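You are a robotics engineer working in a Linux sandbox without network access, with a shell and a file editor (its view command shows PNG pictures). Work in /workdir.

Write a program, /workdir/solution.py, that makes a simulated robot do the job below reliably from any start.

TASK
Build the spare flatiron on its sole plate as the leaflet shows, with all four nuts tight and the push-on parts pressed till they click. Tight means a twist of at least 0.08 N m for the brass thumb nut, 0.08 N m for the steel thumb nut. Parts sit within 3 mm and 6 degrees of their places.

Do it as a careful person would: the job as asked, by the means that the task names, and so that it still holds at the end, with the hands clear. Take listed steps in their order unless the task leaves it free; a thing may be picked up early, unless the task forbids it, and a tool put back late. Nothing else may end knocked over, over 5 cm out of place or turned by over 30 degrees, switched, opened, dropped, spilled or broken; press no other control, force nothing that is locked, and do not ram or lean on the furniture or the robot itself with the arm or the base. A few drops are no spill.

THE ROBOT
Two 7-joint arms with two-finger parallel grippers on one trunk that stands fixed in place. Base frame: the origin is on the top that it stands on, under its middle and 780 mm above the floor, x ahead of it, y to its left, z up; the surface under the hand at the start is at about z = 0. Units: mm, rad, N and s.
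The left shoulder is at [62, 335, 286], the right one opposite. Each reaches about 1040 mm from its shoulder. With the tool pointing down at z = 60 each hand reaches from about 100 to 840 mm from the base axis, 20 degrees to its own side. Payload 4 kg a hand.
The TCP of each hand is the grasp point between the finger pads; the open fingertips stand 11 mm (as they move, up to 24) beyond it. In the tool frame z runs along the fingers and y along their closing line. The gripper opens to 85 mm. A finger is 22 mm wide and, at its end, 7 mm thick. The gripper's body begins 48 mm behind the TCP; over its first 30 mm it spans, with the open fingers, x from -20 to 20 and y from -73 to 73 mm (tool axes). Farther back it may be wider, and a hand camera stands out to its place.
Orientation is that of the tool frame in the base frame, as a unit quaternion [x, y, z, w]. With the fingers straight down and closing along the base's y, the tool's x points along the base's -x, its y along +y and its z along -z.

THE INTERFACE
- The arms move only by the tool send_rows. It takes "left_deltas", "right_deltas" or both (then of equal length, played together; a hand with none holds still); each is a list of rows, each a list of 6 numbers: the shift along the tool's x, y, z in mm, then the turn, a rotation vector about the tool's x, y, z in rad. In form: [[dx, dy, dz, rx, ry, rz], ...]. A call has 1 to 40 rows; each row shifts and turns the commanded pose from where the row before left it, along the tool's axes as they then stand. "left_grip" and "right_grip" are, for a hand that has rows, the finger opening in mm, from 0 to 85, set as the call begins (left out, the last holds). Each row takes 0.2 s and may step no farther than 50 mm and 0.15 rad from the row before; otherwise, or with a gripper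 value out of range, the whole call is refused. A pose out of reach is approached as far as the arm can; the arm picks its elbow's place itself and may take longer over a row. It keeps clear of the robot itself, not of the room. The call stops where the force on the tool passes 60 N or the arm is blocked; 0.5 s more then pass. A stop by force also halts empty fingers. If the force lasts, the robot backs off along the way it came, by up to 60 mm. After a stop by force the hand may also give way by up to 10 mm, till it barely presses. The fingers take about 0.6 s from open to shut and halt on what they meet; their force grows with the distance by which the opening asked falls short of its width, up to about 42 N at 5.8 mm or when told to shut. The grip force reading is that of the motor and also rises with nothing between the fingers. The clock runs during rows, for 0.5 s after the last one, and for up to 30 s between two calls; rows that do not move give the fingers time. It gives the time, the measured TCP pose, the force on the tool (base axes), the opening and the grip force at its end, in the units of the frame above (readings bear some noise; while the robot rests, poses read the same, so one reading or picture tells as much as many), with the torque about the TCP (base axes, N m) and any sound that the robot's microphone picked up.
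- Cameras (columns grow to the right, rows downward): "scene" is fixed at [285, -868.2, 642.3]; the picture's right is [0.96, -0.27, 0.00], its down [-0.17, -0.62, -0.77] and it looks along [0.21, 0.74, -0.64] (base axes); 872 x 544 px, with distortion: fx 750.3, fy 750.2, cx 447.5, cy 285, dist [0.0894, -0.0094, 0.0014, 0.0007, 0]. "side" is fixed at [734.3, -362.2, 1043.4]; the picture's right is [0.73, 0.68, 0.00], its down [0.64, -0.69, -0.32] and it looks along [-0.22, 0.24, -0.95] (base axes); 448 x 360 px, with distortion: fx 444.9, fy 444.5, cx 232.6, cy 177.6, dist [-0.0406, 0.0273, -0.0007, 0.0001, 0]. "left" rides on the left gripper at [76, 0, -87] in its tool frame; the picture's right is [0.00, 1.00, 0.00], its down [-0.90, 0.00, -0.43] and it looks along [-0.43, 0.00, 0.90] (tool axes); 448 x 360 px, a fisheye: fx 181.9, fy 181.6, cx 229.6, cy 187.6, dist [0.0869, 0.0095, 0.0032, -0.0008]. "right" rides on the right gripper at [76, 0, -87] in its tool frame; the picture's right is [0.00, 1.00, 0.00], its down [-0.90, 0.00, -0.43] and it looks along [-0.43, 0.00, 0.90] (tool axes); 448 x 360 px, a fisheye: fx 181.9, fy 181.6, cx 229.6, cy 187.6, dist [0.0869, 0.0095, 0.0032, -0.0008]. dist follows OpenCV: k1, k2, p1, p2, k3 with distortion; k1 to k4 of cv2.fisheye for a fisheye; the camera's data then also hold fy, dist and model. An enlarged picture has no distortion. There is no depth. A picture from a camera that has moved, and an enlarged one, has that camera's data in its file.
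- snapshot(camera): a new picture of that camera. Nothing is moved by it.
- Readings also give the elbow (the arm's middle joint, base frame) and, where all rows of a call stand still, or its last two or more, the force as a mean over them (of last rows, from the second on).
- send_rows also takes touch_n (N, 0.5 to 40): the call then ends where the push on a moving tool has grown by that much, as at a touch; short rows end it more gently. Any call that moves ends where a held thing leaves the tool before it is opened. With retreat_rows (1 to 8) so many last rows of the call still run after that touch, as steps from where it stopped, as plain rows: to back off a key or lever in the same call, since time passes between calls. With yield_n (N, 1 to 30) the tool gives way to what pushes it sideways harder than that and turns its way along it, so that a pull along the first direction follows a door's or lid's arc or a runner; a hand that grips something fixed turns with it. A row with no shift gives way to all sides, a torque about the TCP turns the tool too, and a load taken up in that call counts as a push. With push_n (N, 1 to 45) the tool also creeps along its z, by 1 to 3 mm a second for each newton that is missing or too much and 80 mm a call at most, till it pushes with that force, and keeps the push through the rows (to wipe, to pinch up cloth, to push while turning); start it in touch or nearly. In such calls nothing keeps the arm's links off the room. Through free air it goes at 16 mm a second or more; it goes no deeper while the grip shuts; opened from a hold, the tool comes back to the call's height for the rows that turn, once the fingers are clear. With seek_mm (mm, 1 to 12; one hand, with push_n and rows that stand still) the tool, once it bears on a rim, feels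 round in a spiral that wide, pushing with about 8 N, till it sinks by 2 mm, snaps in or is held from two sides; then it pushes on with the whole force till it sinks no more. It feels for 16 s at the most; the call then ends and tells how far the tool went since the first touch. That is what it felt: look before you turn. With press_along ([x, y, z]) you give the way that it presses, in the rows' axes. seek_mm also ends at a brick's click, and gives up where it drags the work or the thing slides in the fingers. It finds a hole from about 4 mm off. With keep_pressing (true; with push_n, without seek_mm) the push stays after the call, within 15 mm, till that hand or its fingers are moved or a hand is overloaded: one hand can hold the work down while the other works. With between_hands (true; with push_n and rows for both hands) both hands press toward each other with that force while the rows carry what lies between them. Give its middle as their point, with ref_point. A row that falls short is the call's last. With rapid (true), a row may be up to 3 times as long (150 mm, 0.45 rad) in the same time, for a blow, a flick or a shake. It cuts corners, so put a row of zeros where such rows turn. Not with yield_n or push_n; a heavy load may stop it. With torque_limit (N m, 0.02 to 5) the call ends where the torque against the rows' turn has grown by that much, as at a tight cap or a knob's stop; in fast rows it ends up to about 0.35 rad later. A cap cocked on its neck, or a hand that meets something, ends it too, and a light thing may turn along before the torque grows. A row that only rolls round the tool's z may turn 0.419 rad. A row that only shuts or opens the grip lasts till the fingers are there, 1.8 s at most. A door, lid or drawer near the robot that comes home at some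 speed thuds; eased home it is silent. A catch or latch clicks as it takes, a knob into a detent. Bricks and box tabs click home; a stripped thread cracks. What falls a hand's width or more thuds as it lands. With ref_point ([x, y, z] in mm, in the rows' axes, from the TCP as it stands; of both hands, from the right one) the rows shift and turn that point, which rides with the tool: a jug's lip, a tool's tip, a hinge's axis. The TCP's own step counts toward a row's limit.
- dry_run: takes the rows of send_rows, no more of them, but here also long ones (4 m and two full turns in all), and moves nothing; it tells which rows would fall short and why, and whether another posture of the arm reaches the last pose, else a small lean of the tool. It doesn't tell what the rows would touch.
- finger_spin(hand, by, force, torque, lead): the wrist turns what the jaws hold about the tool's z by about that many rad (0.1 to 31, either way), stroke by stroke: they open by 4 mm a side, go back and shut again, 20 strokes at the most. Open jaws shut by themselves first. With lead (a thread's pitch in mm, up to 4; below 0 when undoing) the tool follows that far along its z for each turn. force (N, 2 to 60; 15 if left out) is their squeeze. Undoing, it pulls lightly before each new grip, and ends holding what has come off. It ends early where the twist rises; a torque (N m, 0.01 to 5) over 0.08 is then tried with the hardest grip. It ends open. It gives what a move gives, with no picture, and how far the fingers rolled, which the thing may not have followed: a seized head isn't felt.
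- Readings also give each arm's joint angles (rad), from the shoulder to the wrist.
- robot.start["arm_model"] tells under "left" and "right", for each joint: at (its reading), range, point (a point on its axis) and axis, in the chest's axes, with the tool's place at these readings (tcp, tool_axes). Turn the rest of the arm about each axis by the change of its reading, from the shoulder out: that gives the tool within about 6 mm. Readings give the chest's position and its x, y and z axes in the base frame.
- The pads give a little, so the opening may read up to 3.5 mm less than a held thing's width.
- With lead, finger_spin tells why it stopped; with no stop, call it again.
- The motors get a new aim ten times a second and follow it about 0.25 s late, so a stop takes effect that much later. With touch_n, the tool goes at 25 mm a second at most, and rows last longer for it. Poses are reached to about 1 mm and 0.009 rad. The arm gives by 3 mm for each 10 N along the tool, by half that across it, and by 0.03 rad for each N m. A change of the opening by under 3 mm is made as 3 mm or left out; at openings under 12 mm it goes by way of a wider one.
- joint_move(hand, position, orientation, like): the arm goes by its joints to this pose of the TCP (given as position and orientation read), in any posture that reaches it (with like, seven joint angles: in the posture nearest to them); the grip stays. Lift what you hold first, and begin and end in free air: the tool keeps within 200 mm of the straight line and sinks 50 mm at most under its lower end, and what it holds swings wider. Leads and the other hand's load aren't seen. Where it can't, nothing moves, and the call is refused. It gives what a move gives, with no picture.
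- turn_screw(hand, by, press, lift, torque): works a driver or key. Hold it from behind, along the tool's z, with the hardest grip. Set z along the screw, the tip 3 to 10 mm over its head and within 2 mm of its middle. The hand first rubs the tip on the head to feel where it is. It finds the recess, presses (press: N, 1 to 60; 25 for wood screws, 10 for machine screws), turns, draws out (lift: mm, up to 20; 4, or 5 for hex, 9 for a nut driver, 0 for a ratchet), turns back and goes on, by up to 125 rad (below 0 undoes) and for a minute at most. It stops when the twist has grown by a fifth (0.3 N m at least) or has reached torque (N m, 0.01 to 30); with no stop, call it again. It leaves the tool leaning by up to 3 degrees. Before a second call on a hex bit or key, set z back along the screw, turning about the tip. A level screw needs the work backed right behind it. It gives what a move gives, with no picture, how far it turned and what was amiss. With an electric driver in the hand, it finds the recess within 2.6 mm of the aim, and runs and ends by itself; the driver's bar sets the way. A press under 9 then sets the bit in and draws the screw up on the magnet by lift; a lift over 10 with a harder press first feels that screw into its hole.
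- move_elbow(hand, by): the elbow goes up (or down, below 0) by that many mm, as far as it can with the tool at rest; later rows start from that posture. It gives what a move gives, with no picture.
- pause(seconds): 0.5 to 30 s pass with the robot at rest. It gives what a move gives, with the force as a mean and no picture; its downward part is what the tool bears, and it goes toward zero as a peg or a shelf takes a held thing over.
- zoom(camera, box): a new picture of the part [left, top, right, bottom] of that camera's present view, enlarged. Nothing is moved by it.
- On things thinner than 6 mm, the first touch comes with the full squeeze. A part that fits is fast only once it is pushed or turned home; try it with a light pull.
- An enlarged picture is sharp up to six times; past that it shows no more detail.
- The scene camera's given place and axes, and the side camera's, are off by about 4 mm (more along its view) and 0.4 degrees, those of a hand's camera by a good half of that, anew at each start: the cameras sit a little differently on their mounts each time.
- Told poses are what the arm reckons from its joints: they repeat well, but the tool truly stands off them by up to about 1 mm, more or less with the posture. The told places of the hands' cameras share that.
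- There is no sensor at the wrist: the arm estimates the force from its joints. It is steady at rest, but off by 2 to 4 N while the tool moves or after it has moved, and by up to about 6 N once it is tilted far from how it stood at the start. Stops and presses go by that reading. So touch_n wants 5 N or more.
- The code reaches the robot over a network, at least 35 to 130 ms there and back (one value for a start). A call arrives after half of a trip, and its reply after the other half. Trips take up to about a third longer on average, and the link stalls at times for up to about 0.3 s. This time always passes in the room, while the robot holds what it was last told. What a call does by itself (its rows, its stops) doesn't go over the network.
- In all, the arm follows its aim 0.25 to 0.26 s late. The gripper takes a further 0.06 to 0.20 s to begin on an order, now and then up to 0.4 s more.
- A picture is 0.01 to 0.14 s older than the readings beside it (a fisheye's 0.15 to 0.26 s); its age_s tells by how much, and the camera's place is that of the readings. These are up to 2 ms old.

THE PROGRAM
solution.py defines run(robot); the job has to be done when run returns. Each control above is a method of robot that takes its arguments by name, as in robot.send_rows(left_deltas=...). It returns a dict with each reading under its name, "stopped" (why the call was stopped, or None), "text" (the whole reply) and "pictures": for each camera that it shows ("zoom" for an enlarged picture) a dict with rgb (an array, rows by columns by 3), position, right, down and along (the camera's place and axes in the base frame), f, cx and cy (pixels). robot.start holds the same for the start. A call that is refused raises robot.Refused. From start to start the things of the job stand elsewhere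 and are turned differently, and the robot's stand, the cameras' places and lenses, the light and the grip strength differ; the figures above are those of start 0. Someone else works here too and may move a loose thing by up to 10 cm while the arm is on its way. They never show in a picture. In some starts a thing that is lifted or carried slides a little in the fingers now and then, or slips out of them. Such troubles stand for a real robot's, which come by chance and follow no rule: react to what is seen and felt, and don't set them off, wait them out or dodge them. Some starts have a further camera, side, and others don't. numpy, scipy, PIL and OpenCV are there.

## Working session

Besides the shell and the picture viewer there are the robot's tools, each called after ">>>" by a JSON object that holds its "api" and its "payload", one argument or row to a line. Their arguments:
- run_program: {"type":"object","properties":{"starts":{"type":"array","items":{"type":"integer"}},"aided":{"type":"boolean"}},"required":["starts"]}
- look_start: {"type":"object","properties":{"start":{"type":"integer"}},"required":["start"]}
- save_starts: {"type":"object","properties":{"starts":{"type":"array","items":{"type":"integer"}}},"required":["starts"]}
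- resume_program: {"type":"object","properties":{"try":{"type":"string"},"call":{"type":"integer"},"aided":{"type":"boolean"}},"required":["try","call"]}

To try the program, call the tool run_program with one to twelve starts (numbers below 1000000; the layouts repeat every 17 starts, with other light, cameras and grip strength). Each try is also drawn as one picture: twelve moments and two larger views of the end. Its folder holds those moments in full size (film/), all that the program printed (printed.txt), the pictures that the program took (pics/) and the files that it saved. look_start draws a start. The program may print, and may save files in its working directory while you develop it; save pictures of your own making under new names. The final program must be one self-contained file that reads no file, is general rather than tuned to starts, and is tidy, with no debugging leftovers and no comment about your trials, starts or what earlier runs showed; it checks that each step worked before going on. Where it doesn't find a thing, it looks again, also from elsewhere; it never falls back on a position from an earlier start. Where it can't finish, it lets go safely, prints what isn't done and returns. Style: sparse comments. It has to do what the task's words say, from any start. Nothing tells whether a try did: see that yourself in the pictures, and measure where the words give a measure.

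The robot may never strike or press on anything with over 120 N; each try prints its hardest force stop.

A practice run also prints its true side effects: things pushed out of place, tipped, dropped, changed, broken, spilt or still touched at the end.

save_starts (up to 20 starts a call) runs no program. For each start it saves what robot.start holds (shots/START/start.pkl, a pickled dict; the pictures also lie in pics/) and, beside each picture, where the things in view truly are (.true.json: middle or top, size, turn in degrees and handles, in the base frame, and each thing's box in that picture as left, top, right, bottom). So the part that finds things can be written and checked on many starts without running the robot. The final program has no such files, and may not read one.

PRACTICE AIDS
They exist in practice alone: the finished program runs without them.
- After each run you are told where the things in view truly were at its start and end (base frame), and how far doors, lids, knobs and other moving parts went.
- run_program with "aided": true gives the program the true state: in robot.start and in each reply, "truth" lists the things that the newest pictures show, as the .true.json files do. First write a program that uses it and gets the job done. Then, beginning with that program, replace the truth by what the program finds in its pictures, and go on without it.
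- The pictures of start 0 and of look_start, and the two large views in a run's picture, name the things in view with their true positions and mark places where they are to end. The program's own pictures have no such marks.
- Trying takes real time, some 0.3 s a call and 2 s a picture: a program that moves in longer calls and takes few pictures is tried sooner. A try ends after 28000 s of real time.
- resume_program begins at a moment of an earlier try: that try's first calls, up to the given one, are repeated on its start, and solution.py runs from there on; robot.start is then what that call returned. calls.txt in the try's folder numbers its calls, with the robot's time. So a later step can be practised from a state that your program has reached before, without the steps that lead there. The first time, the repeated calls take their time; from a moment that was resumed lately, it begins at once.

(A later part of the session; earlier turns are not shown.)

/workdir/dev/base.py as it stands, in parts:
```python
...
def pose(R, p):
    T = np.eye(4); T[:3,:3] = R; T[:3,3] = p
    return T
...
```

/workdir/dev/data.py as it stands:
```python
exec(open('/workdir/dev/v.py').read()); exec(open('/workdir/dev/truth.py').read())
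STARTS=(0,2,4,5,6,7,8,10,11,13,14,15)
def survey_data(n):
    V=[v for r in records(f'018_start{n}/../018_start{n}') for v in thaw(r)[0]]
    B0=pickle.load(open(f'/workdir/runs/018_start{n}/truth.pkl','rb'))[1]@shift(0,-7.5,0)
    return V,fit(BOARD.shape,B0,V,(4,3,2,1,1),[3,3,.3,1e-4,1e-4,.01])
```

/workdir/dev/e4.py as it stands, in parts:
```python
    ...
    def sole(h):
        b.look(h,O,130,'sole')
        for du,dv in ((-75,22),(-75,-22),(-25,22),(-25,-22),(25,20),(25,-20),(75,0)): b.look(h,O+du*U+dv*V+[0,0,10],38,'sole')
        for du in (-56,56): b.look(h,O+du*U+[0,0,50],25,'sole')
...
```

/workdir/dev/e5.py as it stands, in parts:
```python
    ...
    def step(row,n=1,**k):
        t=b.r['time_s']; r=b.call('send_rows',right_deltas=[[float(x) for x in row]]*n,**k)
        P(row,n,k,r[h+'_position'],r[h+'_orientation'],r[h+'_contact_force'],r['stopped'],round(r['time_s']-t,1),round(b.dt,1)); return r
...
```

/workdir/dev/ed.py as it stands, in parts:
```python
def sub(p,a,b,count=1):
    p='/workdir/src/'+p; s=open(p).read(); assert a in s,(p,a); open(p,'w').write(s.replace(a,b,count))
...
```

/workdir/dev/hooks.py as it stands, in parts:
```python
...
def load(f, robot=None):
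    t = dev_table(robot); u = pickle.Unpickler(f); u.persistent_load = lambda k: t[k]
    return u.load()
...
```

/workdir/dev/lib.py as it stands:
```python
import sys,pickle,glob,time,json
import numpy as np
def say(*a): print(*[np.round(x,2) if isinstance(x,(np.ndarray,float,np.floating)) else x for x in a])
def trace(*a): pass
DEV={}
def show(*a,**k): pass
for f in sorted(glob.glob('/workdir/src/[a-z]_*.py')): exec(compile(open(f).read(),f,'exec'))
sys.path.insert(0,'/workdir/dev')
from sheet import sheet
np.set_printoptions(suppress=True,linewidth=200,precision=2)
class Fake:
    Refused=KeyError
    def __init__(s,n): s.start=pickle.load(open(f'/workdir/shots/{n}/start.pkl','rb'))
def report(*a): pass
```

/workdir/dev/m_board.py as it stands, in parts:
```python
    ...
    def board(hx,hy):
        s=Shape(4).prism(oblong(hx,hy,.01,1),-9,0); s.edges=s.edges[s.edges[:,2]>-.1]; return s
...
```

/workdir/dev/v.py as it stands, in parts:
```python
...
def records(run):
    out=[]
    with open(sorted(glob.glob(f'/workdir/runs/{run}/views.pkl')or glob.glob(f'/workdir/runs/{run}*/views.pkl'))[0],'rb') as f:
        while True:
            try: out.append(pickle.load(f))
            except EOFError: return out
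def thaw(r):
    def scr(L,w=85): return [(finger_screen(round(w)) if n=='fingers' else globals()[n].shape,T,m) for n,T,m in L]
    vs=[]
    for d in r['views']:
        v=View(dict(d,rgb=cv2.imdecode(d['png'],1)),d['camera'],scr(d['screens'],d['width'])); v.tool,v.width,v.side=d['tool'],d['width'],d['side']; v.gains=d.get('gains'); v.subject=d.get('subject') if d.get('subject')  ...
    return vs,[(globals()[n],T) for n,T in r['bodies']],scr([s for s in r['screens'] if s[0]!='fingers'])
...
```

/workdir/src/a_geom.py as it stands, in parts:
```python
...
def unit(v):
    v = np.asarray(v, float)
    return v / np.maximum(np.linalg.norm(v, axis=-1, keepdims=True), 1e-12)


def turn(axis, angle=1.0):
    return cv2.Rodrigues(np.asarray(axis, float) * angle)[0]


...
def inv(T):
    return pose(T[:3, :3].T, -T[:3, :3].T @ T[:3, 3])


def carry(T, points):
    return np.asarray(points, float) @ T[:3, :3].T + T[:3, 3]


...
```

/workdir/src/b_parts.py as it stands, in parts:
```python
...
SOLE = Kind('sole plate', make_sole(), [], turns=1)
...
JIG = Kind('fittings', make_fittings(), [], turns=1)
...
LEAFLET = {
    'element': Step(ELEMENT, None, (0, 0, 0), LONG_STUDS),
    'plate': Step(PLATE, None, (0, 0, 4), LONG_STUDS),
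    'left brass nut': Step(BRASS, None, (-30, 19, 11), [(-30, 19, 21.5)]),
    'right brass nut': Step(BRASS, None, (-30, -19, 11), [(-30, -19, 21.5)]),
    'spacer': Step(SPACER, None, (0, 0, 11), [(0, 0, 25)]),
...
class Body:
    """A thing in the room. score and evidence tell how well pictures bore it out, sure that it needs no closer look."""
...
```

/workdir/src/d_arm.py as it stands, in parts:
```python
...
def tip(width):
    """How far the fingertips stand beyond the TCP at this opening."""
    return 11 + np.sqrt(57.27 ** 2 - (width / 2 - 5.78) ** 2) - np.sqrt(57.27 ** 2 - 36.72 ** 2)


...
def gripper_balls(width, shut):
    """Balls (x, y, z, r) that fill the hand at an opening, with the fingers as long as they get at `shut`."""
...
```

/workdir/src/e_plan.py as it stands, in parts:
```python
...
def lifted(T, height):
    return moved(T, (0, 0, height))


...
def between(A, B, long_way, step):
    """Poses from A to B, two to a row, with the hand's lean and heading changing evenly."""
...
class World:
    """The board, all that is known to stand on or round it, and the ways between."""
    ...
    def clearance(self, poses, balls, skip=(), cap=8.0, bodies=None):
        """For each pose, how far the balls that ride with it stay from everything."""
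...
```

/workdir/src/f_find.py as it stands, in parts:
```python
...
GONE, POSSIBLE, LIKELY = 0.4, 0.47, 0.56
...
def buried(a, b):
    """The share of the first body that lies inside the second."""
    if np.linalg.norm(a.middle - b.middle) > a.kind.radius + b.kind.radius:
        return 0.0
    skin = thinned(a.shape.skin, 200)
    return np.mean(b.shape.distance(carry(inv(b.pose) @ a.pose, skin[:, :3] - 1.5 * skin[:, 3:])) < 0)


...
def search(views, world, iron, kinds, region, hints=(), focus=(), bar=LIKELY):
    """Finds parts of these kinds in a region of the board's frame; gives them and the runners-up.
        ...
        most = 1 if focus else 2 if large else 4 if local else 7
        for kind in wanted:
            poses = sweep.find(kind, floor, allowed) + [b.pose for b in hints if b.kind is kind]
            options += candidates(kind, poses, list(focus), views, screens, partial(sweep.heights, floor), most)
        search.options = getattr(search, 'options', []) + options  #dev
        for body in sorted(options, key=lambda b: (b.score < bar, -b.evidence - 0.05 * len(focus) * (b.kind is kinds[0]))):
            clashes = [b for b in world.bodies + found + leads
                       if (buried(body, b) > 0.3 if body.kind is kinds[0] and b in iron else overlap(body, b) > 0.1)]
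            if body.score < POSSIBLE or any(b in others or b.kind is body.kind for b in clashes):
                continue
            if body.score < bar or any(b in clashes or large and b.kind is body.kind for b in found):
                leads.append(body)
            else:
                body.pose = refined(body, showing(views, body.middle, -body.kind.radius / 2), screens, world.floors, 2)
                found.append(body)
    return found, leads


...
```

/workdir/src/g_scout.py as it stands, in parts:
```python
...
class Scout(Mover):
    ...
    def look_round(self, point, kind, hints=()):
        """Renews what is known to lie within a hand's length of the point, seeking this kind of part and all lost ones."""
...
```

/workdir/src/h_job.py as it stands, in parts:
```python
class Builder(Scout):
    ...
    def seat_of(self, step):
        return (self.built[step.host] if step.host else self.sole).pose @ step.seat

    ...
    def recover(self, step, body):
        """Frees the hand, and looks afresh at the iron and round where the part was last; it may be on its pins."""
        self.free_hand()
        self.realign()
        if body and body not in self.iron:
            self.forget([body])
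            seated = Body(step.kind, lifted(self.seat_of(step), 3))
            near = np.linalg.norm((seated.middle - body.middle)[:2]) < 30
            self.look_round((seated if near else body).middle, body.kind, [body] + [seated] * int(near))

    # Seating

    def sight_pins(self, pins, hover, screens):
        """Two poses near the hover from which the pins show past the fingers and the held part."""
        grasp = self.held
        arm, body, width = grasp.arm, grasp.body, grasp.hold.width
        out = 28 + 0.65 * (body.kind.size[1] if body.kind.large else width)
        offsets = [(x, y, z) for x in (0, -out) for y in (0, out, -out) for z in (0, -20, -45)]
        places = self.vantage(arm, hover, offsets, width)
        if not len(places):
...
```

```bash
cd /workdir; export OMP_NUM_THREADS=1 OPENBLAS_NUM_THREADS=1; sed -n '/^def make_sole/,/^def make_fit/p' src/b_parts.py; ls runs/030_start4; cat > /tmp/t1.py <<'EOF'
exec(open('/workdir/dev/lib.py').read())
import os; os.chdir('/tmp/x9')
_s=say
exec(open('/workdir/dev/hooks.py').read()); say=_s
f=glob.glob('/workdir/runs/030_start4/state_*left_brass*')[0]
B=load(open(f,'rb'),Fake(4))
print([ (b.kind.name,carry(inv(B.sole.pose),b.middle).round()) for b in B.world.bodies])
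for z in (74.9,80,86,92.7):
    x=unit(np.array([-0.7,0.72,0])); T=pose(np.c_[x,np.cross(-Z,x),-Z],(448.3,-48.8,z))
    balls=gripper_balls(16,16)
    print(z,B.world.clearance(T[None],balls), carry(inv(B.sole.pose),T[:3,3]), tip(15))
    print(carry(inv(T)@B.sole.pose,[(-56,0,0),(-56,0,60),(0,0,30)]))
EOF
python3 /tmp/t1.py; sed -n 386,391p runs/030_start4/calls.txt | cut -c1-600
```

```text
def make_sole():
    shape = Shape(1.2).prism(SOLE_LINE, -SOLE_THICKNESS, 0, 'metal')
    for x, y, r, h in STUDS:
        with_pin(shape, x, y, r, 0, h, 'metal')
    return shape


def make_fittings():
calls.txt
film.png
log.txt
printed.txt
solution.py
state_0018_element.pkl
state_0283_plate.pkl
state_0368_left_brass_nut.pkl
state_0735_right_brass_nut.pkl
state_0907_spacer.pkl
state_1021_thermostat.pkl
trace.txt
[('fittings', array([-10., -28.,  -3.])), ('sole plate', array([ 4.,  0., 26.])), ('deck', array([248., -30.,   4.])), ('handle', array([ 271., -170.,    6.])), ('cover', array([258.,  66.,  12.])), ('brass nut', array([-125.,  -26.,   -3.])), ('terminal block', array([-218.,  -86.,    3.])), ('knob', array([-177., -201.,   -3.])), ('brass nut', array([ -18., -178.,   -2.])), ('thermostat', array([-268., -156.,    2.])), ('spacer', array([-362., -147.,   -4.])), ('steel nut', array([ -58., -157.,   -2.])), ('cord sleeve', array([ 156., -119.,    0.])), ('steel nut', array([-159.,   28.,   -2.])), ('fuse', array([-296.,  -83.,   -1.])), ('spindle', array([-128.,   52.,   -2.])), ('brass nut', array([  34., -179.,  -12.])), ('bulb', array([ 18., -88.,   1.])), ('lamp cap', array([ 78., -67.,   2.])), ('heating element', array([ 1., -0.,  2.])), ('pressure plate', array([ 1., -0.,  7.]))]
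74.9 [-3.2] [-37.51   3.37  59.02] 24.29539432769117
[[ -3.31 -18.5   59.02]
 [ -3.31 -18.5   -0.98]
 [ -3.47  37.5   29.02]]
80 [-3.2] [-37.51   3.37  64.12] 24.29539432769117
[[ -3.31 -18.5   64.12]
 [ -3.31 -18.5    4.12]
 [ -3.47  37.5   34.12]]
86 [-3.2] [-37.51   3.37  70.12] 24.29539432769117
[[ -3.31 -18.5   70.12]
 [ -3.31 -18.5   10.12]
 [ -3.47  37.5   40.12]]
92.7 [-1.26] [-37.51   3.37  76.82] 24.29539432769117
[[ -3.31 -18.5   76.82]
 [ -3.31 -18.5   16.82]
 [ -3.47  37.5   46.82]]
386 570.5 s dry_run
387 575.4 s send_rows
388 575.5 s zoom
389 575.6 s dry_run
390 578.6 s send_rows
391 580.1 s send_rows
```

```bash
cd /workdir; export OMP_NUM_THREADS=1 OPENBLAS_NUM_THREADS=1; grep -v "nut truth" runs/030_start2/log.txt | awk '/SLIP plate/,0' | cut -c1-330; echo;  grep -v "nut truth\|views #" runs/030_start8/log.txt | awk '/SLIP cover/,0' | cut -c1-330; for k in 5 6 7; do echo;  grep -v "nut truth\|views #" runs/030_start$k/log.txt | awk '/SLIP cover/,/RESULT cover/' | cut -c1-230; done
```

```text
[197 300s] SLIP plate hover [ 0.03  0.59 63.16]
[201 304s]   held [ 0.34 -0.4  -0.02] [-0.    0.32 -0.46] 0.2 0.0
[201 304s]   held [ 0.15 -0.28  7.31] [-0.15 16.99 -0.35] 0.31 0.0
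[201 304s]    views #9 held pressure plate
[202 305s] TROUBLE plate the part left the fingers
[211 317s] realign heating element [0.36, 0.26] 0.59 0.0
[211 317s]    views #10 realign
[220 328s] review 2  | leads cpu 117
[220 328s]    views #11 review
[220 328s]    truly black pressure plate [ 1.21 -0.67 46.26] 9 45.0
[229 340s] review 2  | leads cpu 119
[229 340s]    views #12 review
[238 351s] review 2  | leads cpu 121
[238 351s]    views #13 review
[243 357s] REFUSED left [ 160.  -130.2  226.4] [ 1.    0.34 -0.22  1.81 -0.28  0.8   0.02] [  -0.9  -199.23  204.4 ] [ 1.97  0.75 -0.    1.24  0.51  1.41 -1.07] it found no way there; nothing moved
[369 499s] survey [467.33 -14.4    9.24] 44.89 0.72 0.39 [0.95 0.95 0.95]
[369 499s] review 30  deck:76/t0 handle:70/t91 cover:68/t0 brass_nut:78/t0 knob:74/t0 lamp_cap:75/t90 spacer:75/t180 terminal_block:67/t0 thermostat:66/t0 brass_nut:64/t180!FAR140 steel_nut:63/t0 cord_sleeve:63/t74 fuse:61/t0 spindle:62/t90 brass_nut:63/t90 bulb:62/t90 | leads cpu 230
[369 499s]    views #14 review
[381 544s] review 2  | leads cpu 234
[381 544s]    views #15 review
[550 784s] survey [467.27 -14.52   9.32] 44.94 0.64 0.35 [0.91 0.9  0.9 ]
[550 784s] review 36  deck:74/t0 handle:68/t91 cover:63/t0 lamp_cap:74/t90 knob:71/t0 thermostat:69/t0 terminal_block:66/t0 brass_nut:72/t0 spacer:69/t180 brass_nut:61/t180!FAR140 spindle:64/t90 fuse:62/t0 steel_nut:60/t0 cord_sleeve:60/t76 steel_nut:57/t90 bulb:59/t90 brass_nut:57/t90 | leads cpu 354
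[550 784s]    views #16 review
[724 1080s] RESULT plate FAILED Late() 
[738 1096s]    views #17 failed plate

[712 1117s] SLIP cover between [83.56 17.02 71.8 ]
[714 1121s] TROUBLE cover the part left the fingers
[726 1137s] realign pressure plate [0.39, 0.3] 1.01 0.0
[738 1154s] review 2  | leads cpu 286
[738 1154s]    truly shiny iron cover [84.4  22.67 32.08] 32 55.0
[744 1160s] sway 0.24 6.91 -7.95 [-0.8   0.49 -0.28]
[753 1170s] review 2  | leads cpu 289
[765 1186s] review 2  | leads cpu 292
[773 1198s] REFUSED left [ 161.4 -128.8  225.7] [ 1.12  0.32 -0.06  1.82 -0.36  0.81  0.09] [  -0.46 -198.28  203.76] [ 1.97  0.75  0.    1.24  0.51  1.41 -1.07] it found no way there; nothing moved
[893 1331s] survey [466.61 -14.     8.66] 44.99 0.74 0.31 [0.83 0.8  0.8 ]
[893 1331s] review 30  deck:80/t0 handle:74/t91 lamp_cap:76/t90 brass_nut:75/t0 brass_nut:75/t0 knob:71/t180 brass_nut:66/t180!FAR225 steel_nut:65/t0 steel_nut:66/t0 cord_sleeve:65/t95 bulb:63/t90 | leads cpu 370
[904 1376s] review 2  | leads cpu 372
[1071 1648s] survey [467.   -14.03   8.46] 45.01 0.71 0.34 [0.84 0.81 0.82]
[1071 1648s] review 36  deck:82/t0 handle:74/t91 brass_nut:80/t0 knob:73/t0 lamp_cap:74/t90 brass_nut:73/t0 brass_nut:61/t180!FAR226 steel_nut:62/t0 steel_nut:63/t0 cord_sleeve:64/t95 bulb:63/t82 | leads cpu 456
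[1221 1885s] RESULT cover FAILED Late() 

[794 1244s] SLIP cover descent [-0.66  0.52 41.15]
[797 1250s] touch [-0.07  0.19 12.76] [ 0.4 -0.5  0.9]
[797 1250s] TROUBLE cover the part left the fingers
[812 1270s] realign pressure plate [0.25, 0.18] 1.21 0.01
[820 1279s] REFUSED left [ 182.4 -208.3  225.9] [ 1.15  0.6  -0.01  1.35 -0.37  1.18  0.55] [   8.46 -187.73  203.49] [ 1.98  0.54  0.    1.63  0.66  1.01 -0.79] it found no way there; nothing moved
[825 1288s]    reply move_elbow {'hand': 'left', 'by': 101.74006747389103} |  | left hand out of reach, approached as far as the arm can: row 1
[982 1545s] survey [502.45 -48.92   8.57] 45.07 0.66 0.37 [0.97 0.96 0.98]
[982 1545s] review 36  deck:81/t0 handle:73/t91 brass_nut:81/t0 brass_nut:78/t0 knob:77/t180 lamp_cap:75/t90 steel_nut:71/t0 steel_nut:69/t0 cord_sleeve:68/t95 bulb:64/t0!T88 | leads cpu 433
[993 1588s] review 2  cover:71/t0 | leads cpu 436
[993 1588s]    truly shiny iron cover [ 1.96  0.53 20.77] 0 45.0
[999 1595s] sway 0.87 0.41 -152.66 [ 1.26 -0.26  0.68]
[1007 1599s] inspect [-1.52 -1.04  1.18] [-0.57 -1.58 -0.08] 0.61
[1007 1599s] RESULT cover ok 396

[679 1112s] SLIP cover hover [ 0.7  -0.57 67.04]
[683 1116s]   held [-0.01 -0.08  0.04] [ 0.04 -0.09 -0.04] 0.12 0.0
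[683 1116s]   held [-0.06 -0.31  2.28] [  0.23 -11.92  -0.27] 0.13 0.0
[683 1116s] TROUBLE cover the part slid in the fingers
[692 1128s] realign pressure plate [0.21, 0.24] 8.62 0.05
[809 1244s] survey [502.37 -49.26   8.74] 45.02 0.81 0.42 [0.82 0.81 0.83]
[809 1244s] review 30  deck:83/t0 handle:76/t91 knob:73/t0 brass_nut:74/t0 brass_nut:74/t0 lamp_cap:67/t90 brass_nut:65/t180!FAR263 cord_sleeve:63/t95 steel_nut:63/t0 steel_nut:60/t0 bulb:60/t90 | leads cpu 360
[823 1293s] review 2  cover:68/t0 | leads cpu 364
[823 1293s]    truly shiny iron cover [ 2.79 -0.65 20.37] 0 45.0
[829 1300s] sway 0.87 0.39 148.41 [1.42 0.46 0.81]
[837 1304s] inspect [ 0.03 -2.61 -0.46] [-0.73 -0.9   0.11] 0.64
[837 1304s] RESULT cover ok 230

[645 1032s] SLIP cover sight [83.63 83.96 71.55]
[651 1039s] TROUBLE cover the part left the fingers
[660 1051s] realign pressure plate [0.79, 0.69] 0.13 0.0
[669 1063s] review 2  lamp_cap:70/t90 | leads cpu 334
[669 1063s]    truly shiny iron cover [ 73.53 105.01  13.35] 0 53.0
[675 1073s] sway 0.79 1.05 76.4 [ 0.56 -0.31  1.16]
[687 1086s] review 2  | leads cpu 338
[696 1098s] review 2  | leads cpu 341
[816 1219s] survey [502.14 -50.17   8.9 ] 44.96 0.78 0.62 [0.82 0.79 0.78]
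[816 1219s] review 30  deck:84/t0 handle:78/t91 cover:77/t0 knob:76/t0 brass_nut:77/t0 lamp_cap:74/t90 brass_nut:75/t0 cord_sleeve:67/t95 steel_nut:68/t90 steel_nut:64/t0 | leads bulb:61 bulb:58 bulb:51 bulb:53 bulb:52 cpu 420
[826 1259s] measure cover [-0.55 -0.34 -0.61] [-0.    0.   -0.11] [np.float64(0.72)] 0.0
[826 1259s] plan True right w 58 tool [ 0. -0. -1.] tips 32.0 merit 7.23 lean 0.0 goal [ 0.71  0.71 -0.   -0.   -0.   -1.  ]
[831 1265s] grip 58.1 41.0 [-1.6  2.2  0.1] [-0.02  0.22  0.57]
[831 1265s] sight [array([-0., 84.,  0.]), array([ -0., -84.,  -0.])] [1. 1.] 55.26 18
[839 1272s] pins [0.48 0.23 0.35] [-0.    0.   -0.08] 0.77 4
[843 1275s]   held [-0.12  0.1   0.11] [-0.08 -0.04 -0.37] 0.61 58.1
[843 1275s]   held [-0.17 -0.23  1.03] [-0.12  0.46 -0.14] 0.64 58.1
[845 1280s] touch [ 0.45  0.15 -0.77] [-2.1  3.1  1.9]
[855 1286s] inspect [ 0.31  0.38 -0.52] [ 0.7  -0.48 -0.25] 0.65
[855 1286s] RESULT cover ok 283
```

```bash
cd /workdir; sed -n '1,/^def buried/p' src/f_find.py
```

```text
# Colours as they show when the board's wood shows as given here, and how far their lightness strays.
PAINTS = {'wood': (0.815, 0.66, 0.485, 0.3), 'red': (0.97, 0.32, 0.35, 0.4), 'brass': (0.69, 0.54, 0.2, 0.5),
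          'yellow': (0.87, 0.72, 0.27, 0.4), 'brown': (0.55, 0.39, 0.31, 0.35), 'beige': (0.85, 0.77, 0.59, 0.35),
          'white': (0.95, 0.93, 0.85, 0.3), 'metal': (0.64, 0.62, 0.58, 0.6), 'black': (0.26, 0.255, 0.25, 0.55),
          'green': (0.34, 0.54, 0.33, 0.5), 'blue': (0.3, 0.47, 0.8, 0.45), 'orange': (0.93, 0.5, 0.18, 0.4),
          'grey': (0.52, 0.51, 0.51, 0.35)}
GONE, POSSIBLE, LIKELY = 0.4, 0.47, 0.56


def likeness(tints, colour):
    light, *hue = tint(PAINTS[colour][:3])
    share = np.clip(tints[..., 1:] @ hue / (np.dot(hue, hue) + 1e-6), 0.6, 1.3)
    off = np.square(tints[..., 1:] - share[..., None] * hue).sum(-1) / (0.13 + 0.1 * np.linalg.norm(hue)) ** 2
    return 1 / (1 + off + np.square((tints[..., 0] - light) / PAINTS[colour][3]) / 2)


def balance(views, board):
    """Gains that bring the board's wood to its known colour."""
    points = carry(board, np.mgrid[-360:361:8, -150:151:8, 0:1].reshape(3, -1).T)
    seen = np.vstack([view.pick(view.rgb, view.project(points))[view.inside(view.project(points))] for view in views])
    return PAINTS['wood'][:3] / np.median(seen[woody(seen[None])[0]], 0)


def woody(rgb):
    hue, saturation, _ = cv2.split(cv2.cvtColor(rgb.astype(np.float32) / 255, cv2.COLOR_RGB2HSV))
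    return (hue > 20) & (hue < 55) & (saturation > 0.25) & (saturation < 0.7)


def skin_in_sight(shape, eye):
    skin = shape.skin
    k = np.flatnonzero(np.sum(unit(eye - skin[:, :3]) * skin[:, 3:], 1) > 0.4)
    return k[~shape.blocks(skin[k, :3], eye) & (shape.colours[k] != '')]


def colour_match(shape, T, views, screens=()):
    """How like its colours the shape's skin looks, each point in the view that suits it best."""
    best = np.full(len(shape.skin), np.nan)
    for view in views:
        k = skin_in_sight(shape, carry(inv(T), view.eye))
        k = k[view.shows(carry(T, shape.skin[k, :3]), screens)]
        for colour in set(shape.colours[k]):
            same = k[shape.colours[k] == colour]
            best[same] = np.fmax(best[same], likeness(view.tints(carry(T, shape.skin[same, :3])), colour))
    return float(np.nanmean(best)) if np.isfinite(best).any() else 0.0


@lru_cache(None)
def rests(kind):
    """The turns in which a part lies steadily on something level."""
    if kind.large and kind is not HANDLE:
        return [np.eye(3)]
    corners = kind.shape.corners - kind.shape.skin[:, :3].mean(0)
    downs = np.unique(ConvexHull(corners).equations[:, :3].round(3), axis=0)
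    if kind.turns == 0:
        downs = np.c_[np.hypot(*downs[:, :2].T), 0 * downs[:, 0], downs[:, 2]]
    found = []
    for down in sorted(unit(downs), key=lambda d: (corners @ d).max()):
        R = swing(down, -Z)
        ways = (0, np.pi) if kind.turns == 0 else HEADINGS[::3]
        nearby = unit([(t * np.cos(a), t * np.sin(a), -1) for a in ways for t in (0.15, 0.3)]) @ R
        if (corners @ nearby.T).max(0).min() > (corners @ down).max() and all(angle(R[2], F[2]) > 0.4 for F in found):
            found.append(R)
    return found


def at_rest(kind, R):
    """The nearest way for the part to rest on something level."""
    ups = [F[2] for F in rests(kind)]
    if kind.turns == 0:
        ups = [turn(Z, heading(R[2])) @ [np.hypot(*up[:2]), 0, up[2]] for up in ups]
    return swing(R @ max(ups, key=lambda up: up @ R[2]), Z) @ R


def resting(kind, R, place):
    """The pose with this turn that has the part's middle over the place and its underside on it."""
    return pose(R, np.r_[place[:2] - (R @ kind.middle)[:2], place[2] - (kind.shape.corners @ R[2]).min()])


def flipped(kind, T):
    return T @ pose(turn(X, np.pi), (0, 0, kind.size[2]))


class Stencil:
    """The level edges and the skin of a resting part as seen from above, round a point well inside its colour."""

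    def __init__(self, kind, R, leaning):
        self.R, self.leaning = R, leaning
        shape, eye = kind.shape, kind.middle + 1e4 * R[2]
        k = shape.contour(eye)
        edges = shape.edges[k[np.abs(shape.edges[k, 3:6] @ R[2]) < 0.5]]
        points = edges[:, :3] @ R.T
        chosen = well_spread(points[:, :2], 36)
        k = skin_in_sight(shape, eye)
        self.colour = max(set(shape.colours[k]), key=list(shape.colours[k]).count)
        skin = shape.skin[k[shape.colours[k] == self.colour], :3] @ R.T
        inner = np.linalg.norm(skin[:, None, :2] - points[:, :2], axis=-1).min(1)
        anchor = skin[np.argmax(np.minimum(inner, 8) - 0.05 * np.linalg.norm(skin - skin.mean(0), axis=1))]
        self.origin = np.r_[anchor[:2], (shape.corners @ R[2]).min()]
        self.height = anchor[2] - self.origin[2]
        self.points, self.skin = points[chosen] - self.origin, thinned(skin, 12) - self.origin
        self.ways = heading((edges[chosen, 3:6] @ R.T).T) + np.pi / 2
        along = np.cos(self.ways - np.angle(np.exp(2j * self.ways).sum()) / 2) ** 2
        self.shares = np.c_[along / along.sum(), (1 - along) / (1 - along).sum()]
        self.span = np.linalg.norm(self.points[:, :2], axis=1).max()
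        self.round = kind.turns == 0 and abs(R[2, 2]) > 0.99


@lru_cache(None)
def stencils(kind):
    found = [Stencil(kind, R, False) for R in rests(kind)]
    for flat in found[:3 if kind.turns == 0 else 1]:
        axes = (Y,) if flat.round else (Y, -Y) if kind.turns == 0 else (Y, -Y, X, -X)
        found += [Stencil(kind, turn(axis, min(0.42, 9 / kind.radius)) @ flat.R, True) for axis in axes]
    return found


class Sweep:
    """Edge directions and the least glaring colour that the views show, at each point of a grid over the board."""

    def __init__(self, views, screens, frame, low, high, cell):
        self.frame, self.low, self.cell = frame, np.array(low, float), np.array([cell, cell, 2 * cell])
        xs, ys, zs = (np.arange(a, b, s) for a, b, s in zip(low, high, self.cell))
        self.plane = np.stack(np.meshgrid(xs, ys, [0.0], indexing='ij'), -1)[:, :, 0]
        size = len(zs), len(xs), len(ys)
        self.edges, count = np.zeros(size + (2,), np.float32), np.zeros(size + (1,), np.uint8)
        self.tints = np.full(size + (3,), 9, np.float16)
        for view in views:
            image = tint(cv2.GaussianBlur(view.rgb * view.gains, (0, 0), cell / view.grain(view.subject) / 2.7))
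            for k, z in enumerate(zs):
                i, j = 8 * np.argwhere(view.inside(view.project(carry(frame, self.plane[::8, ::8] + z * Z)))).T
                if len(i) < 4:
                    continue
                box = k, slice(max(0, i.min() - 8), i.max() + 8), slice(max(0, j.min() - 8), j.max() + 8)
                uv = view.project(carry(frame, self.plane[box[1:]] + z * Z))
                tints = view.pick(image, uv)
                seen = view.inside(uv)[..., None] & (view.pick(view.mask(screens, frame[2, 3] + z), uv) == 0)
                gx, gy = (cv2.Sobel(tints, -1, a, b, scale=1 / 8) for a, b in ((0, 1), (1, 0)))
                xx, yy, xy = (cv2.GaussianBlur(g.sum(-1), (0, 0), 0.7) for g in (gx * gx, gy * gy, gx * gy))
                self.edges[box] += seen * np.stack([xx - yy, 2 * xy], -1) / (xx + yy + 0.04 ** 2)[..., None]
                count[box] += seen
                self.tints[box] = np.where(seen & (tints[..., :1] < self.tints[box][..., :1]), tints, self.tints[box])
        for edges, n in zip(self.edges, count):
            edges /= np.maximum(n, 1.5)

    def floors(self, bodies):
        """For each cell, the layer at which the table or the bodies on it end."""
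        floor = np.zeros(self.plane.shape[:2], np.uint8)
        for body in bodies:
            for piece in body.shape.pieces(inv(self.frame) @ body.pose):
                piece = (piece - self.low) / self.cell
                mask = cv2.fillConvexPoly(0 * floor, cv2.convexHull(piece[:, 1::-1].round().astype(np.int32)), 1)
                floor = np.maximum(floor, mask * np.uint8(np.clip(round(piece[:, 2].max()), 0, 255)))
        return floor

    def heights(self, floor, point, radius):
        """The heights at which a part of this size may rest at the point."""
        middle = (carry(inv(self.frame), point) - self.low)[:2] / self.cell[0]
        low, high = (np.clip(middle + d / self.cell[0], 0, np.subtract(floor.shape, 1)).astype(int) for d in (-radius, radius))
        layers = [int(k) for k, _ in Counter(floor[low[0]:high[0] + 1, low[1]:high[1] + 1].ravel()).most_common(2)]
        return self.frame[2, 3] + self.low[2] + self.cell[2] * np.unique(layers + [np.mean(layers)])

    def scores(self, stencil, paint, cells, yaw):
        """How well the stencil fits at each cell, by its colour and its edges in their weaker direction."""
        strides = np.array([paint.shape[2], 1, paint[0].size])
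        edge, skin = (cells[:, None] + np.round(p @ turn(Z, -yaw) / self.cell).astype(int) @ strides
                      for p in (stencil.points, stencil.skin))
        ways = np.c_[np.cos(2 * (stencil.ways + yaw)), np.sin(2 * (stencil.ways + yaw))]
        ways = (ways[..., None] * stencil.shares[:, None]).reshape(-1, 2).astype(np.float32)
        outline = self.edges.reshape(-1, 2).take(edge, 0, mode='clip').reshape(len(cells), -1) @ ways
        return outline.min(1) * (0.2 + paint.take(skin, mode='clip').mean(1))

    def hopeful(self, stencil, paint, floor, allowed):
        """The cells in which the stencil could rest and where its colour and edges of several directions show."""
        window = (2 * int(0.7 * stencil.span / self.cell[0]) + 1,) * 2
        low, high = (grow(floor, np.ones(window)) for grow in (cv2.erode, cv2.dilate))
        cells, hopes = [], []
        for k in range(min(high.max() + 1, len(paint))):
            free = (k >= low) & (k <= low + 1) & (high > low + 1) if stencil.leaning else (k == floor) | (k == high)
            top = min(k + int(round(stencil.height / self.cell[2])), len(paint) - 1)
            edges = self.edges[top]
            busy = cv2.blur(np.hypot(*edges.T).T, window) - np.hypot(*cv2.blur(edges, window).T).T
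            hope = paint[top] * busy * (free & allowed)
            cells.append(np.flatnonzero(hope > 0.01) + k * floor.size)
            hopes.append(hope[hope > 0.01])
        most = 6000 if stencil.leaning else 100000 if stencil.round else 20000
        return np.concatenate(cells)[np.argsort(-np.concatenate(hopes))[:most]]

    def find(self, kind, floor, allowed):
        """The likeliest poses of such a part, resting on the floor or leaning on its steps."""
        found, colour, paint = [], None, np.zeros(self.tints.shape[:3], np.float32)
        for stencil in stencils(kind):
            if stencil.colour != colour:
                colour = stencil.colour
                for layer, tints in zip(paint, self.tints):
                    layer[:] = likeness(tints.astype(np.float32), colour)
            n = 1 if stencil.round else int(np.pi * stencil.span / self.cell[0] / 1.2)
            cells = self.hopeful(stencil, paint, floor, allowed)
            if not len(cells):
                continue
            scores = np.block([[self.scores(stencil, paint, some, a * 2 * np.pi / n)
                                for some in np.array_split(cells, len(cells) // 10000 + 1)] for a in range(n)])
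            places = np.transpose(np.unravel_index(cells, paint.shape))[:, [1, 2, 0]] * self.cell + self.low
            for _ in range(6):
                a, k = np.unravel_index(scores.argmax(), scores.shape)
                T = self.frame @ pose(turn(Z, a * 2 * np.pi / n), places[k]) @ pose(stencil.R, -stencil.origin)
                found.append((scores[a, k], T))
                scores[:, np.linalg.norm(places[:, :2] - places[k, :2], axis=1) < stencil.span] = -1
        poses = []
        for score, T in sorted(found, key=lambda f: -f[0]):
            twins = sum(np.linalg.norm((carry(T, kind.middle) - carry(F, kind.middle))[:2]) < 0.6 * kind.radius for F in poses)
            if score > 0.15 and twins < 2 + 2 * kind.large:
                poses.append(T)
        return poses[:8 if kind.large else 22]


def buried(a, b):
```

```bash
cd /workdir; python3 - <<'EOF'
import re,glob,collections
import numpy as np
T=collections.defaultdict(list);F=collections.defaultdict(list)
for f in sorted(glob.glob('/workdir/runs/02[34]_start*/log.txt')+glob.glob('/workdir/runs/030_start*/log.txt')):
    for l in open(f):
        m=re.search(r'\] (close|review) (\d+) (.*)\| leads',l)
        if not m: continue
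        tag=m.group(1)+('2' if m.group(2)=='2' else 'S')
        for k,s,t,far in re.findall(r'(\w+):(\d+)/t(\d+)(?:!FAR(\d+))?',m.group(3)):
            (F if far and int(far)>12 else T)[tag,k].append(int(s))
for key in sorted(set(T)|set(F)):
    print(key,'true n',len(T[key]),'low',sorted(T[key])[:6],'| false',sorted(F[key])[::-1][:14])
EOF
grep -h TROUBLE runs/02[357]_start*/log.txt | sed -E 's/^\[[^]]*\] //' | cut -c1-80 | sort | uniq -c | sort -rn
```

```text
('close2', 'brass_nut') true n 72 low [66, 69, 70, 70, 70, 71] | false [58, 57, 56]
('close2', 'bulb') true n 38 low [60, 62, 63, 63, 63, 63] | false []
('close2', 'cord_sleeve') true n 49 low [65, 66, 67, 68, 69, 70] | false []
('close2', 'fuse') true n 41 low [61, 66, 67, 68, 68, 68] | false []
('close2', 'knob') true n 35 low [67, 69, 70, 71, 72, 74] | false []
('close2', 'lamp_cap') true n 36 low [57, 69, 72, 73, 75, 75] | false []
('close2', 'spacer') true n 36 low [70, 72, 73, 76, 77, 78] | false []
('close2', 'spindle') true n 47 low [71, 71, 72, 72, 72, 72] | false []
('close2', 'steel_nut') true n 79 low [57, 65, 66, 66, 66, 66] | false [62, 57, 57, 56]
('close2', 'terminal_block') true n 40 low [64, 68, 70, 70, 71, 72] | false []
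('close2', 'thermostat') true n 52 low [65, 71, 73, 73, 75, 75] | false []
('review2', 'brass_nut') true n 19 low [66, 68, 68, 69, 72, 73] | false [66, 65, 65, 64, 63, 59]
('review2', 'bulb') true n 6 low [59, 61, 63, 64, 69, 72] | false [56]
('review2', 'cord_sleeve') true n 10 low [67, 70, 70, 71, 72, 73] | false []
('review2', 'cover') true n 4 low [68, 70, 71, 71] | false []
('review2', 'deck') true n 6 low [65, 77, 81, 86, 87, 88] | false []
('review2', 'fuse') true n 5 low [64, 71, 72, 72, 73] | false []
('review2', 'handle') true n 47 low [62, 71, 72, 72, 73, 74] | false []
('review2', 'heating_element') true n 6 low [57, 69, 78, 85, 86, 87] | false []
('review2', 'knob') true n 5 low [67, 76, 79, 81, 82] | false []
('review2', 'lamp_cap') true n 5 low [70, 70, 71, 76, 78] | false []
('review2', 'pressure_plate') true n 2 low [76, 78] | false []
('review2', 'spacer') true n 1 low [73] | false []
('review2', 'spindle') true n 5 low [64, 66, 67, 69, 70] | false []
('review2', 'steel_nut') true n 7 low [66, 70, 70, 72, 72, 73] | false [63, 59, 57]
('review2', 'terminal_block') true n 8 low [66, 70, 71, 74, 74, 78] | false []
('review2', 'thermostat') true n 6 low [61, 62, 65, 66, 68, 68] | false []
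('reviewS', 'brass_nut') true n 91 low [57, 60, 63, 65, 65, 66] | false [67, 66, 65, 65, 64, 64, 64, 64, 64, 63, 63, 63, 63, 62]
('reviewS', 'bulb') true n 44 low [57, 57, 57, 57, 57, 59] | false [74, 74]
('reviewS', 'cord_sleeve') true n 51 low [60, 63, 63, 63, 63, 64] | false []
('reviewS', 'cover') true n 43 low [63, 63, 63, 64, 64, 64] | false []
('reviewS', 'deck') true n 47 low [69, 72, 74, 76, 79, 79] | false []
('reviewS', 'fuse') true n 45 low [61, 61, 62, 62, 64, 65] | false []
('reviewS', 'handle') true n 49 low [64, 65, 68, 70, 72, 72] | false []
('reviewS', 'heating_element') true n 34 low [79, 80, 80, 81, 81, 81] | false []
('reviewS', 'knob') true n 48 low [70, 70, 71, 71, 71, 71] | false []
('reviewS', 'lamp_cap') true n 51 low [66, 67, 67, 67, 70, 71] | false []
('reviewS', 'pressure_plate') true n 34 low [77, 78, 78, 78, 79, 80] | false []
('reviewS', 'spacer') true n 38 low [67, 69, 69, 70, 71, 71] | false []
('reviewS', 'spindle') true n 38 low [56, 62, 62, 64, 64, 65] | false []
('reviewS', 'steel_nut') true n 93 low [57, 57, 58, 58, 58, 60] | false []
('reviewS', 'terminal_block') true n 44 low [64, 66, 66, 67, 67, 67] | false []
('reviewS', 'thermostat') true n 36 low [59, 65, 66, 66, 66, 69] | false []
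     11 TROUBLE element it does not go over its pins
     10 TROUBLE spindle the arm found no way
      3 TROUBLE sleeve the fingers did not close on the part
      3 TROUBLE cover the part slid in the fingers
      2 TROUBLE thermostat it is not on its pins
      2 TROUBLE left brass nut the part is not where it was
      2 TROUBLE knob the part slid in the fingers
      2 TROUBLE handle the part slid in the fingers
      2 TROUBLE element the part left the fingers
      2 TROUBLE bulb the part is not where it was
      1 TROUBLE thermostat the part left the fingers
      1 TROUBLE thermostat the part is not where it was
      1 TROUBLE spindle the part is not where it was
      1 TROUBLE spindle its pins are not where they were
      1 TROUBLE spacer the part is not where it was
      1 TROUBLE sleeve the part slid in the fingers
      1 TROUBLE fuse the part is not where it was
      1 TROUBLE front steel nut stopped in row 22 (left hand): the arm was blocked; the 
      1 TROUBLE element it stands too high
      1 TROUBLE deck the part slid in the fingers
      1 TROUBLE cover the fingers did not close on the part
      1 TROUBLE cover it stands too high
      1 TROUBLE block the part slid in the fingers
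```

```bash
cd /workdir; export OMP_NUM_THREADS=1 OPENBLAS_NUM_THREADS=1; python3 dev/v.py 030_start1 4 0.75 "[5,11]"; cp pics/s.png pics/s1.png; python3 dev/v.py 030_start2 4 0.75 "[11,17]"; python3 -c "
import cv2,numpy as np
cv2.imwrite('pics/s.png',np.vstack([cv2.imread('pics/s1.png'),cv2.imread('pics/s.png')]))"; cat dev/t_review.py; cat dev/ed.py
```

```text
4
4
"""t_review.py RUN_startN [records]: repeats the search of logged close and wide looks"""
exec(open('/workdir/dev/data.py').read())
ALL=list(dict.fromkeys(s.kind for s in LEAFLET.values()))
R=records(sys.argv[1]); B=[T for k,T,m in R[0]['screens'] if k=='JIG'][0]; g=balance(thaw(R[0])[0],B); out=[]
for i in eval(sys.argv[2]) if len(sys.argv)>2 else range(len(R)):
    r=R[i]
    if r['tag'] not in('review','close') or len(r['views'])!=2: continue
    V,old,_=thaw(r)
    A=np.array([np.eye(3)-np.outer(v.camera[:3,2],v.camera[:3,2]) for v in V]); rays=[unit(v.camera[:3,:3]@[(224-v.cx)/v.f,(224-v.cy)/v.fy,1]) for v in V]
    A=np.array([np.eye(3)-np.outer(d,d) for d in rays]); point=np.linalg.solve(A.sum(0),sum(a@v.eye for a,v in zip(A,V)))
    for v in V: v.gains=g; v.subject=point
    close=V[0].grain(point)<.35
    if not close and len(sys.argv)<3: continue
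    W=World([],[T for k,T,m in r['screens'] if k=='JIG'][0]); W.bodies=[Body(globals()[k],T) for k,T,m in r['screens'] if k not in('fingers','BOARD')]
    m=carry(inv(W.board.pose),point)[:2]; h=45 if close else 135; t=time.time(); search.options=[]
    F,L=search(V,W,ALL,(m-h,m+h),[Body(globals()[k],T) for k,T in r.get('hints',[])],[point]*bool(close))
    nm=lambda k:k.name.split()[-1 if 'nut' not in k.name else 0][:5]
    f=lambda b:f"{nm(b.kind)} {b.score*100:.0f}/{b.evidence*100:.0f} t{np.degrees(b.tilt):.0f} d{np.linalg.norm(b.middle-point):.0f}"
    print(i,f'{time.time()-t:.0f}s','old',*[f"{nm(k)} t{np.degrees(angle(T[:3,2],Z)):.0f}" for k,T in old],'=>',', '.join(map(f,F)),'| L',', '.join(map(f,sorted(L,key=lambda b:-b.evidence)[:1])),flush=True)
def sub(p,a,b,count=1):
    p='/workdir/src/'+p; s=open(p).read(); assert a in s,(p,a); open(p,'w').write(s.replace(a,b,count))
def between(p,a,b,new):
    p='/workdir/src/'+p; s=open(p).read(); i=s.index(a); j=s.index(b,i) if b else len(s); open(p,'w').write(s[:i]+new+s[j:])
```

View /workdir/pics/s.png

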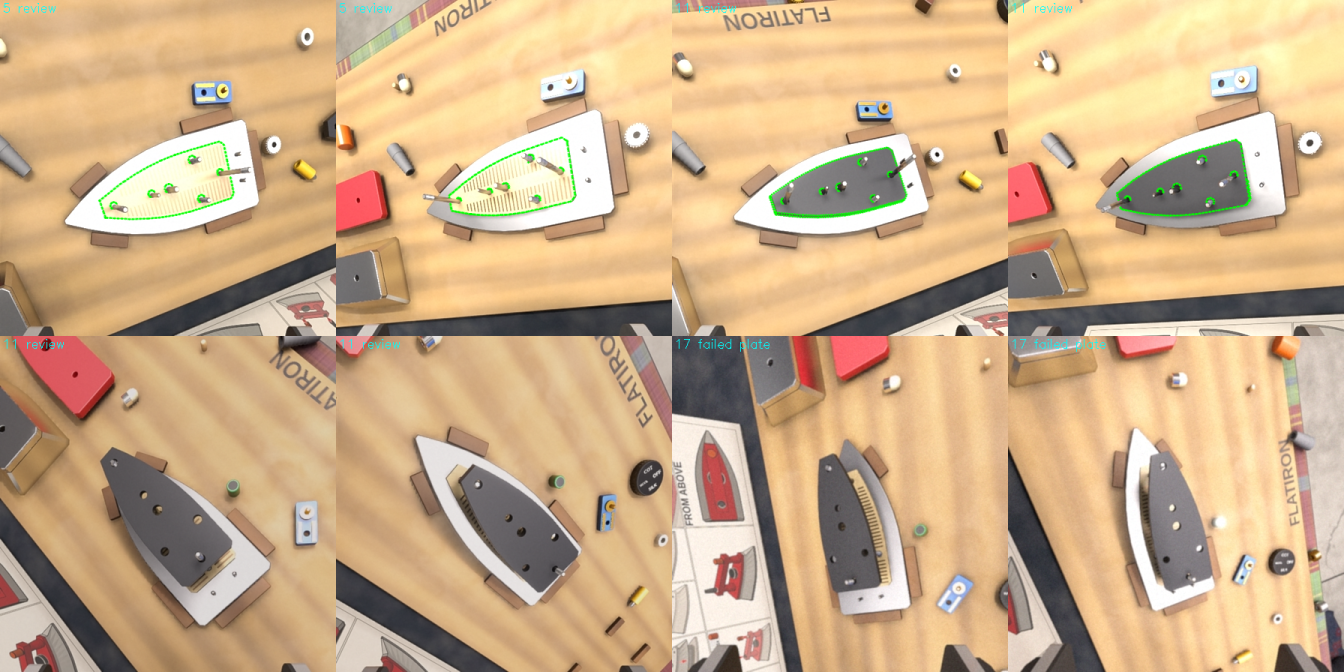

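```bash
cd /workdir; export OMP_NUM_THREADS=1 OPENBLAS_NUM_THREADS=1; cp -r src src_030; python3 - <<'EOF'
exec(open('dev/ed.py').read())
sub('f_find.py',"""            if body.score < POSSIBLE or any(b in others or b.kind is body.kind for b in clashes):
                continue
            if body.score < bar or any(""","""            if body.score < POSSIBLE or buried(body, board) > 0.6 or any(b in others or b.kind is body.kind for b in clashes):
                continue
            bystander = bool(focus and found) and body.kind is not kinds[0]
            if body.score < bar + 0.07 * bystander or any(""")
between('h_job.py',"""            seated = Body(step.kind, lifted(self.seat_of(step), 3))""","""
    # Seating""","""            hung = [Body(step.kind, lifted(self.seat_of(step), height) @ pose(turn(Y, lean)))
                    for height in np.arange(3, step.rise, 10) for lean in (0, 0.15, -0.15)]
            near = np.linalg.norm((hung[0].middle - body.middle)[:2]) < 30
            self.look_round((hung[0] if near else body).middle, body.kind, [body] + hung * int(near))
""")
EOF
grep -n "^LEAFLET" -A24 src/b_parts.py; sed -n '/def route/,/def grasps/p' src/e_plan.py
cat > /tmp/t2.py <<'EOF'
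exec(open('/workdir/dev/v.py').read())
ALL=list(dict.fromkeys(s.kind for s in LEAFLET.values()))
def redo(run,i,name,hung=False):
    r=records(run)[i]; V,old,_=thaw(r); point=V[0].subject; close=r['tag']=='close'; step=LEAFLET[name]
    W=World([],[T for k,T,m in r['screens'] if k=='JIG'][0]); W.bodies=[Body(globals()[k],T) for k,T,m in r['screens'] if k not in('fingers','BOARD')]
    sole=[b for b in W.bodies if b.kind is SOLE][0]; iron=[b for b in W.bodies if b.kind is not JIG and np.linalg.norm((b.middle-sole.middle)[:2])<40]
    m=carry(inv(W.board.pose),point)[:2]; h=45 if close else 135; t=time.time()
    hints=[Body(globals()[k],T) for k,T in r.get('hints',[])]
    if hung: hints+=[Body(step.kind, lifted(sole.pose@step.seat, height) @ pose(turn(Y, lean))) for height in np.arange(3, step.rise, 10) for lean in (0, 0.15, -0.15)]
    F,L=search(V,W,iron,list(dict.fromkeys([step.kind]+ALL*close)),(m-h,m+h),hints,[point]*close)
    print(run,i,f'{time.time()-t:.0f}s',[k.name for k,T in old],'=>',[(b.kind.name,round(b.score,2),round(np.degrees(b.tilt)),carry(inv(sole.pose),b.middle).round(1)) for b in F],[(b.kind.name,round(b.score,2)) for b in L][:2])
for i in (13,15,16): redo('030_start1',i,'left brass nut')
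redo('030_start1',5,'element',True); redo('030_start1',11,'plate',True)
for i in (11,12,13,15): redo('030_start2',i,'plate',True)
EOF
python3 /tmp/t2.py
```

```text
184:LEAFLET = {
185-    'element': Step(ELEMENT, None, (0, 0, 0), LONG_STUDS),
186-    'plate': Step(PLATE, None, (0, 0, 4), LONG_STUDS),
187-    'left brass nut': Step(BRASS, None, (-30, 19, 11), [(-30, 19, 21.5)]),
188-    'right brass nut': Step(BRASS, None, (-30, -19, 11), [(-30, -19, 21.5)]),
189-    'spacer': Step(SPACER, None, (0, 0, 11), [(0, 0, 25)]),
190-    'thermostat': Step(THERMOSTAT, None, (0, 0, 19), [(0, 0, 25), (18, 0, 26)]),
191-    'spindle': Step(SPINDLE, 'thermostat', (0, 0, 11), [(0, 0, 18)]),
192-    'block': Step(BLOCK, None, (-78.5, 0, 0), [(-78.5, 13, 10), (-78.5, -13, 10)]),
193-    'fuse': Step(FUSE, 'block', (0, 0, 12.4), [(0, 0, 19)]),
194-    'cover': Step(COVER, None, (0, 0, 0), LONG_STUDS),
195-    'deck': Step(DECK, None, (0, 0, 40), LONG_STUDS),
196-    'front steel nut': Step(STEEL, None, (56, 0, 49), [(56, 0, 59.6)]),
197-    'rear steel nut': Step(STEEL, None, (-56, 0, 49), [(-56, 0, 59.6)]),
198-    'knob': Step(KNOB, 'spindle', (0, 0, 23), [(0, 0, 30)]),
199-    'handle': Step(HANDLE, 'deck', (0, 0, 9), [(56, 0, 21), (-56, 0, 21)]),
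200-    'bulb': Step(BULB, 'handle', (54, 0, 67.5), [(54, 0, 74)]),
201-    'sleeve': Step(SLEEVE, 'handle', (-58, 0, 64.8), [(-58, 0, 75.8)]),
202-    'cap': Step(CAP, 'bulb', (0, 0, -2.5), [(0, 0, 17.3)]),
203-}
204-
205-
206-class Body:
207-    """A thing in the room. score and evidence tell how well pictures bore it out, sure that it needs no closer look."""
208-
    def route(self, arm, goal, balls, skip, step):
        """Paths from the hand to the goal, as low as is safe, the likelier first."""
        def smooth(path):
            q, room = (v[:, :3] if now[5] > 0 else v[:, 3:] for v in arm.solve(path, SWIVELS[3:6])[:2])
            rolls = np.r_[now[6], q[:, 1, 6]]
            return np.abs(np.diff(rolls)).max() < 1.2 and room.max(1).min() > 0.05

        now = arm.reading('joint angles')
        short, long = (between(arm.aim, goal, long_way, step) for long_way in (0, 1))
        paths = [long, short] if smooth(long) and not smooth(short) else [short]
        for path in [*filter(smooth, self.detours(paths[0], skip)), *paths]:
            raises, lows = np.r_[0:100:10, 100:260:25], (carry_all(path, balls[:, :3])[..., 2] - balls[:, 3]).min(1)
            tight = np.stack([(lows + h < self.floors[1] + 26) | (self.clearance(shift(0, 0, h) @ path, balls, skip, 15) < 14)
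                              for h in raises], 1)
            need = np.where(tight, np.r_[raises[1:], raises[-1]], 0).max(1)
            need = np.maximum(need, np.maximum(np.r_[need[1:], 0], np.r_[0, need[:-1]]))
            over = [lifted(T, h) for T, h in zip(path, arch(need))][::2]
            yield over[:1] * (3 if need[0] else 0) + over[1:] + ([over[-1], over[-1], goal] if need[-1] else [])

    def grasps(self, body, wanted, shallow):
030_start1 13 47s ['brass nut', 'steel nut'] => [('brass nut', np.float64(0.79), 0, array([ -23.3, -203.3,  -11. ]))] [('steel nut', np.float64(0.65)), ('spacer', np.float64(0.62))]
030_start1 15 7s ['brass nut', 'brass nut', 'brass nut'] => [('brass nut', np.float64(0.72), 0, array([-116.1, -215.1,  -11.2])), ('brass nut', np.float64(0.66), 0, array([ -23.2, -204. ,  -11.1]))] []
030_start1 16 32s ['brass nut'] => [] [('bulb', np.float64(0.55)), ('spacer', np.float64(0.48))]
030_start1 5 6s ['heating element'] => [('heating element', np.float64(0.57), 0, array([ 0.9, -1.5,  2. ]))] []
030_start1 11 6s ['pressure plate'] => [('pressure plate', np.float64(0.76), 3, array([ 0.6, -1.1,  7.4]))] []
030_start2 11 5s [] => [('pressure plate', np.float64(0.82), 9, array([ 1. , -0.5, 46.2]))] []
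030_start2 12 5s [] => [('pressure plate', np.float64(0.81), 9, array([ 0.9, -0.8, 46.2]))] []
030_start2 13 5s [] => [('pressure plate', np.float64(0.81), 8, array([ 1. , -0.9, 46.2]))] []
030_start2 15 5s [] => [('pressure plate', np.float64(0.8), 9, array([ 1. , -0.8, 46.4]))] []
```

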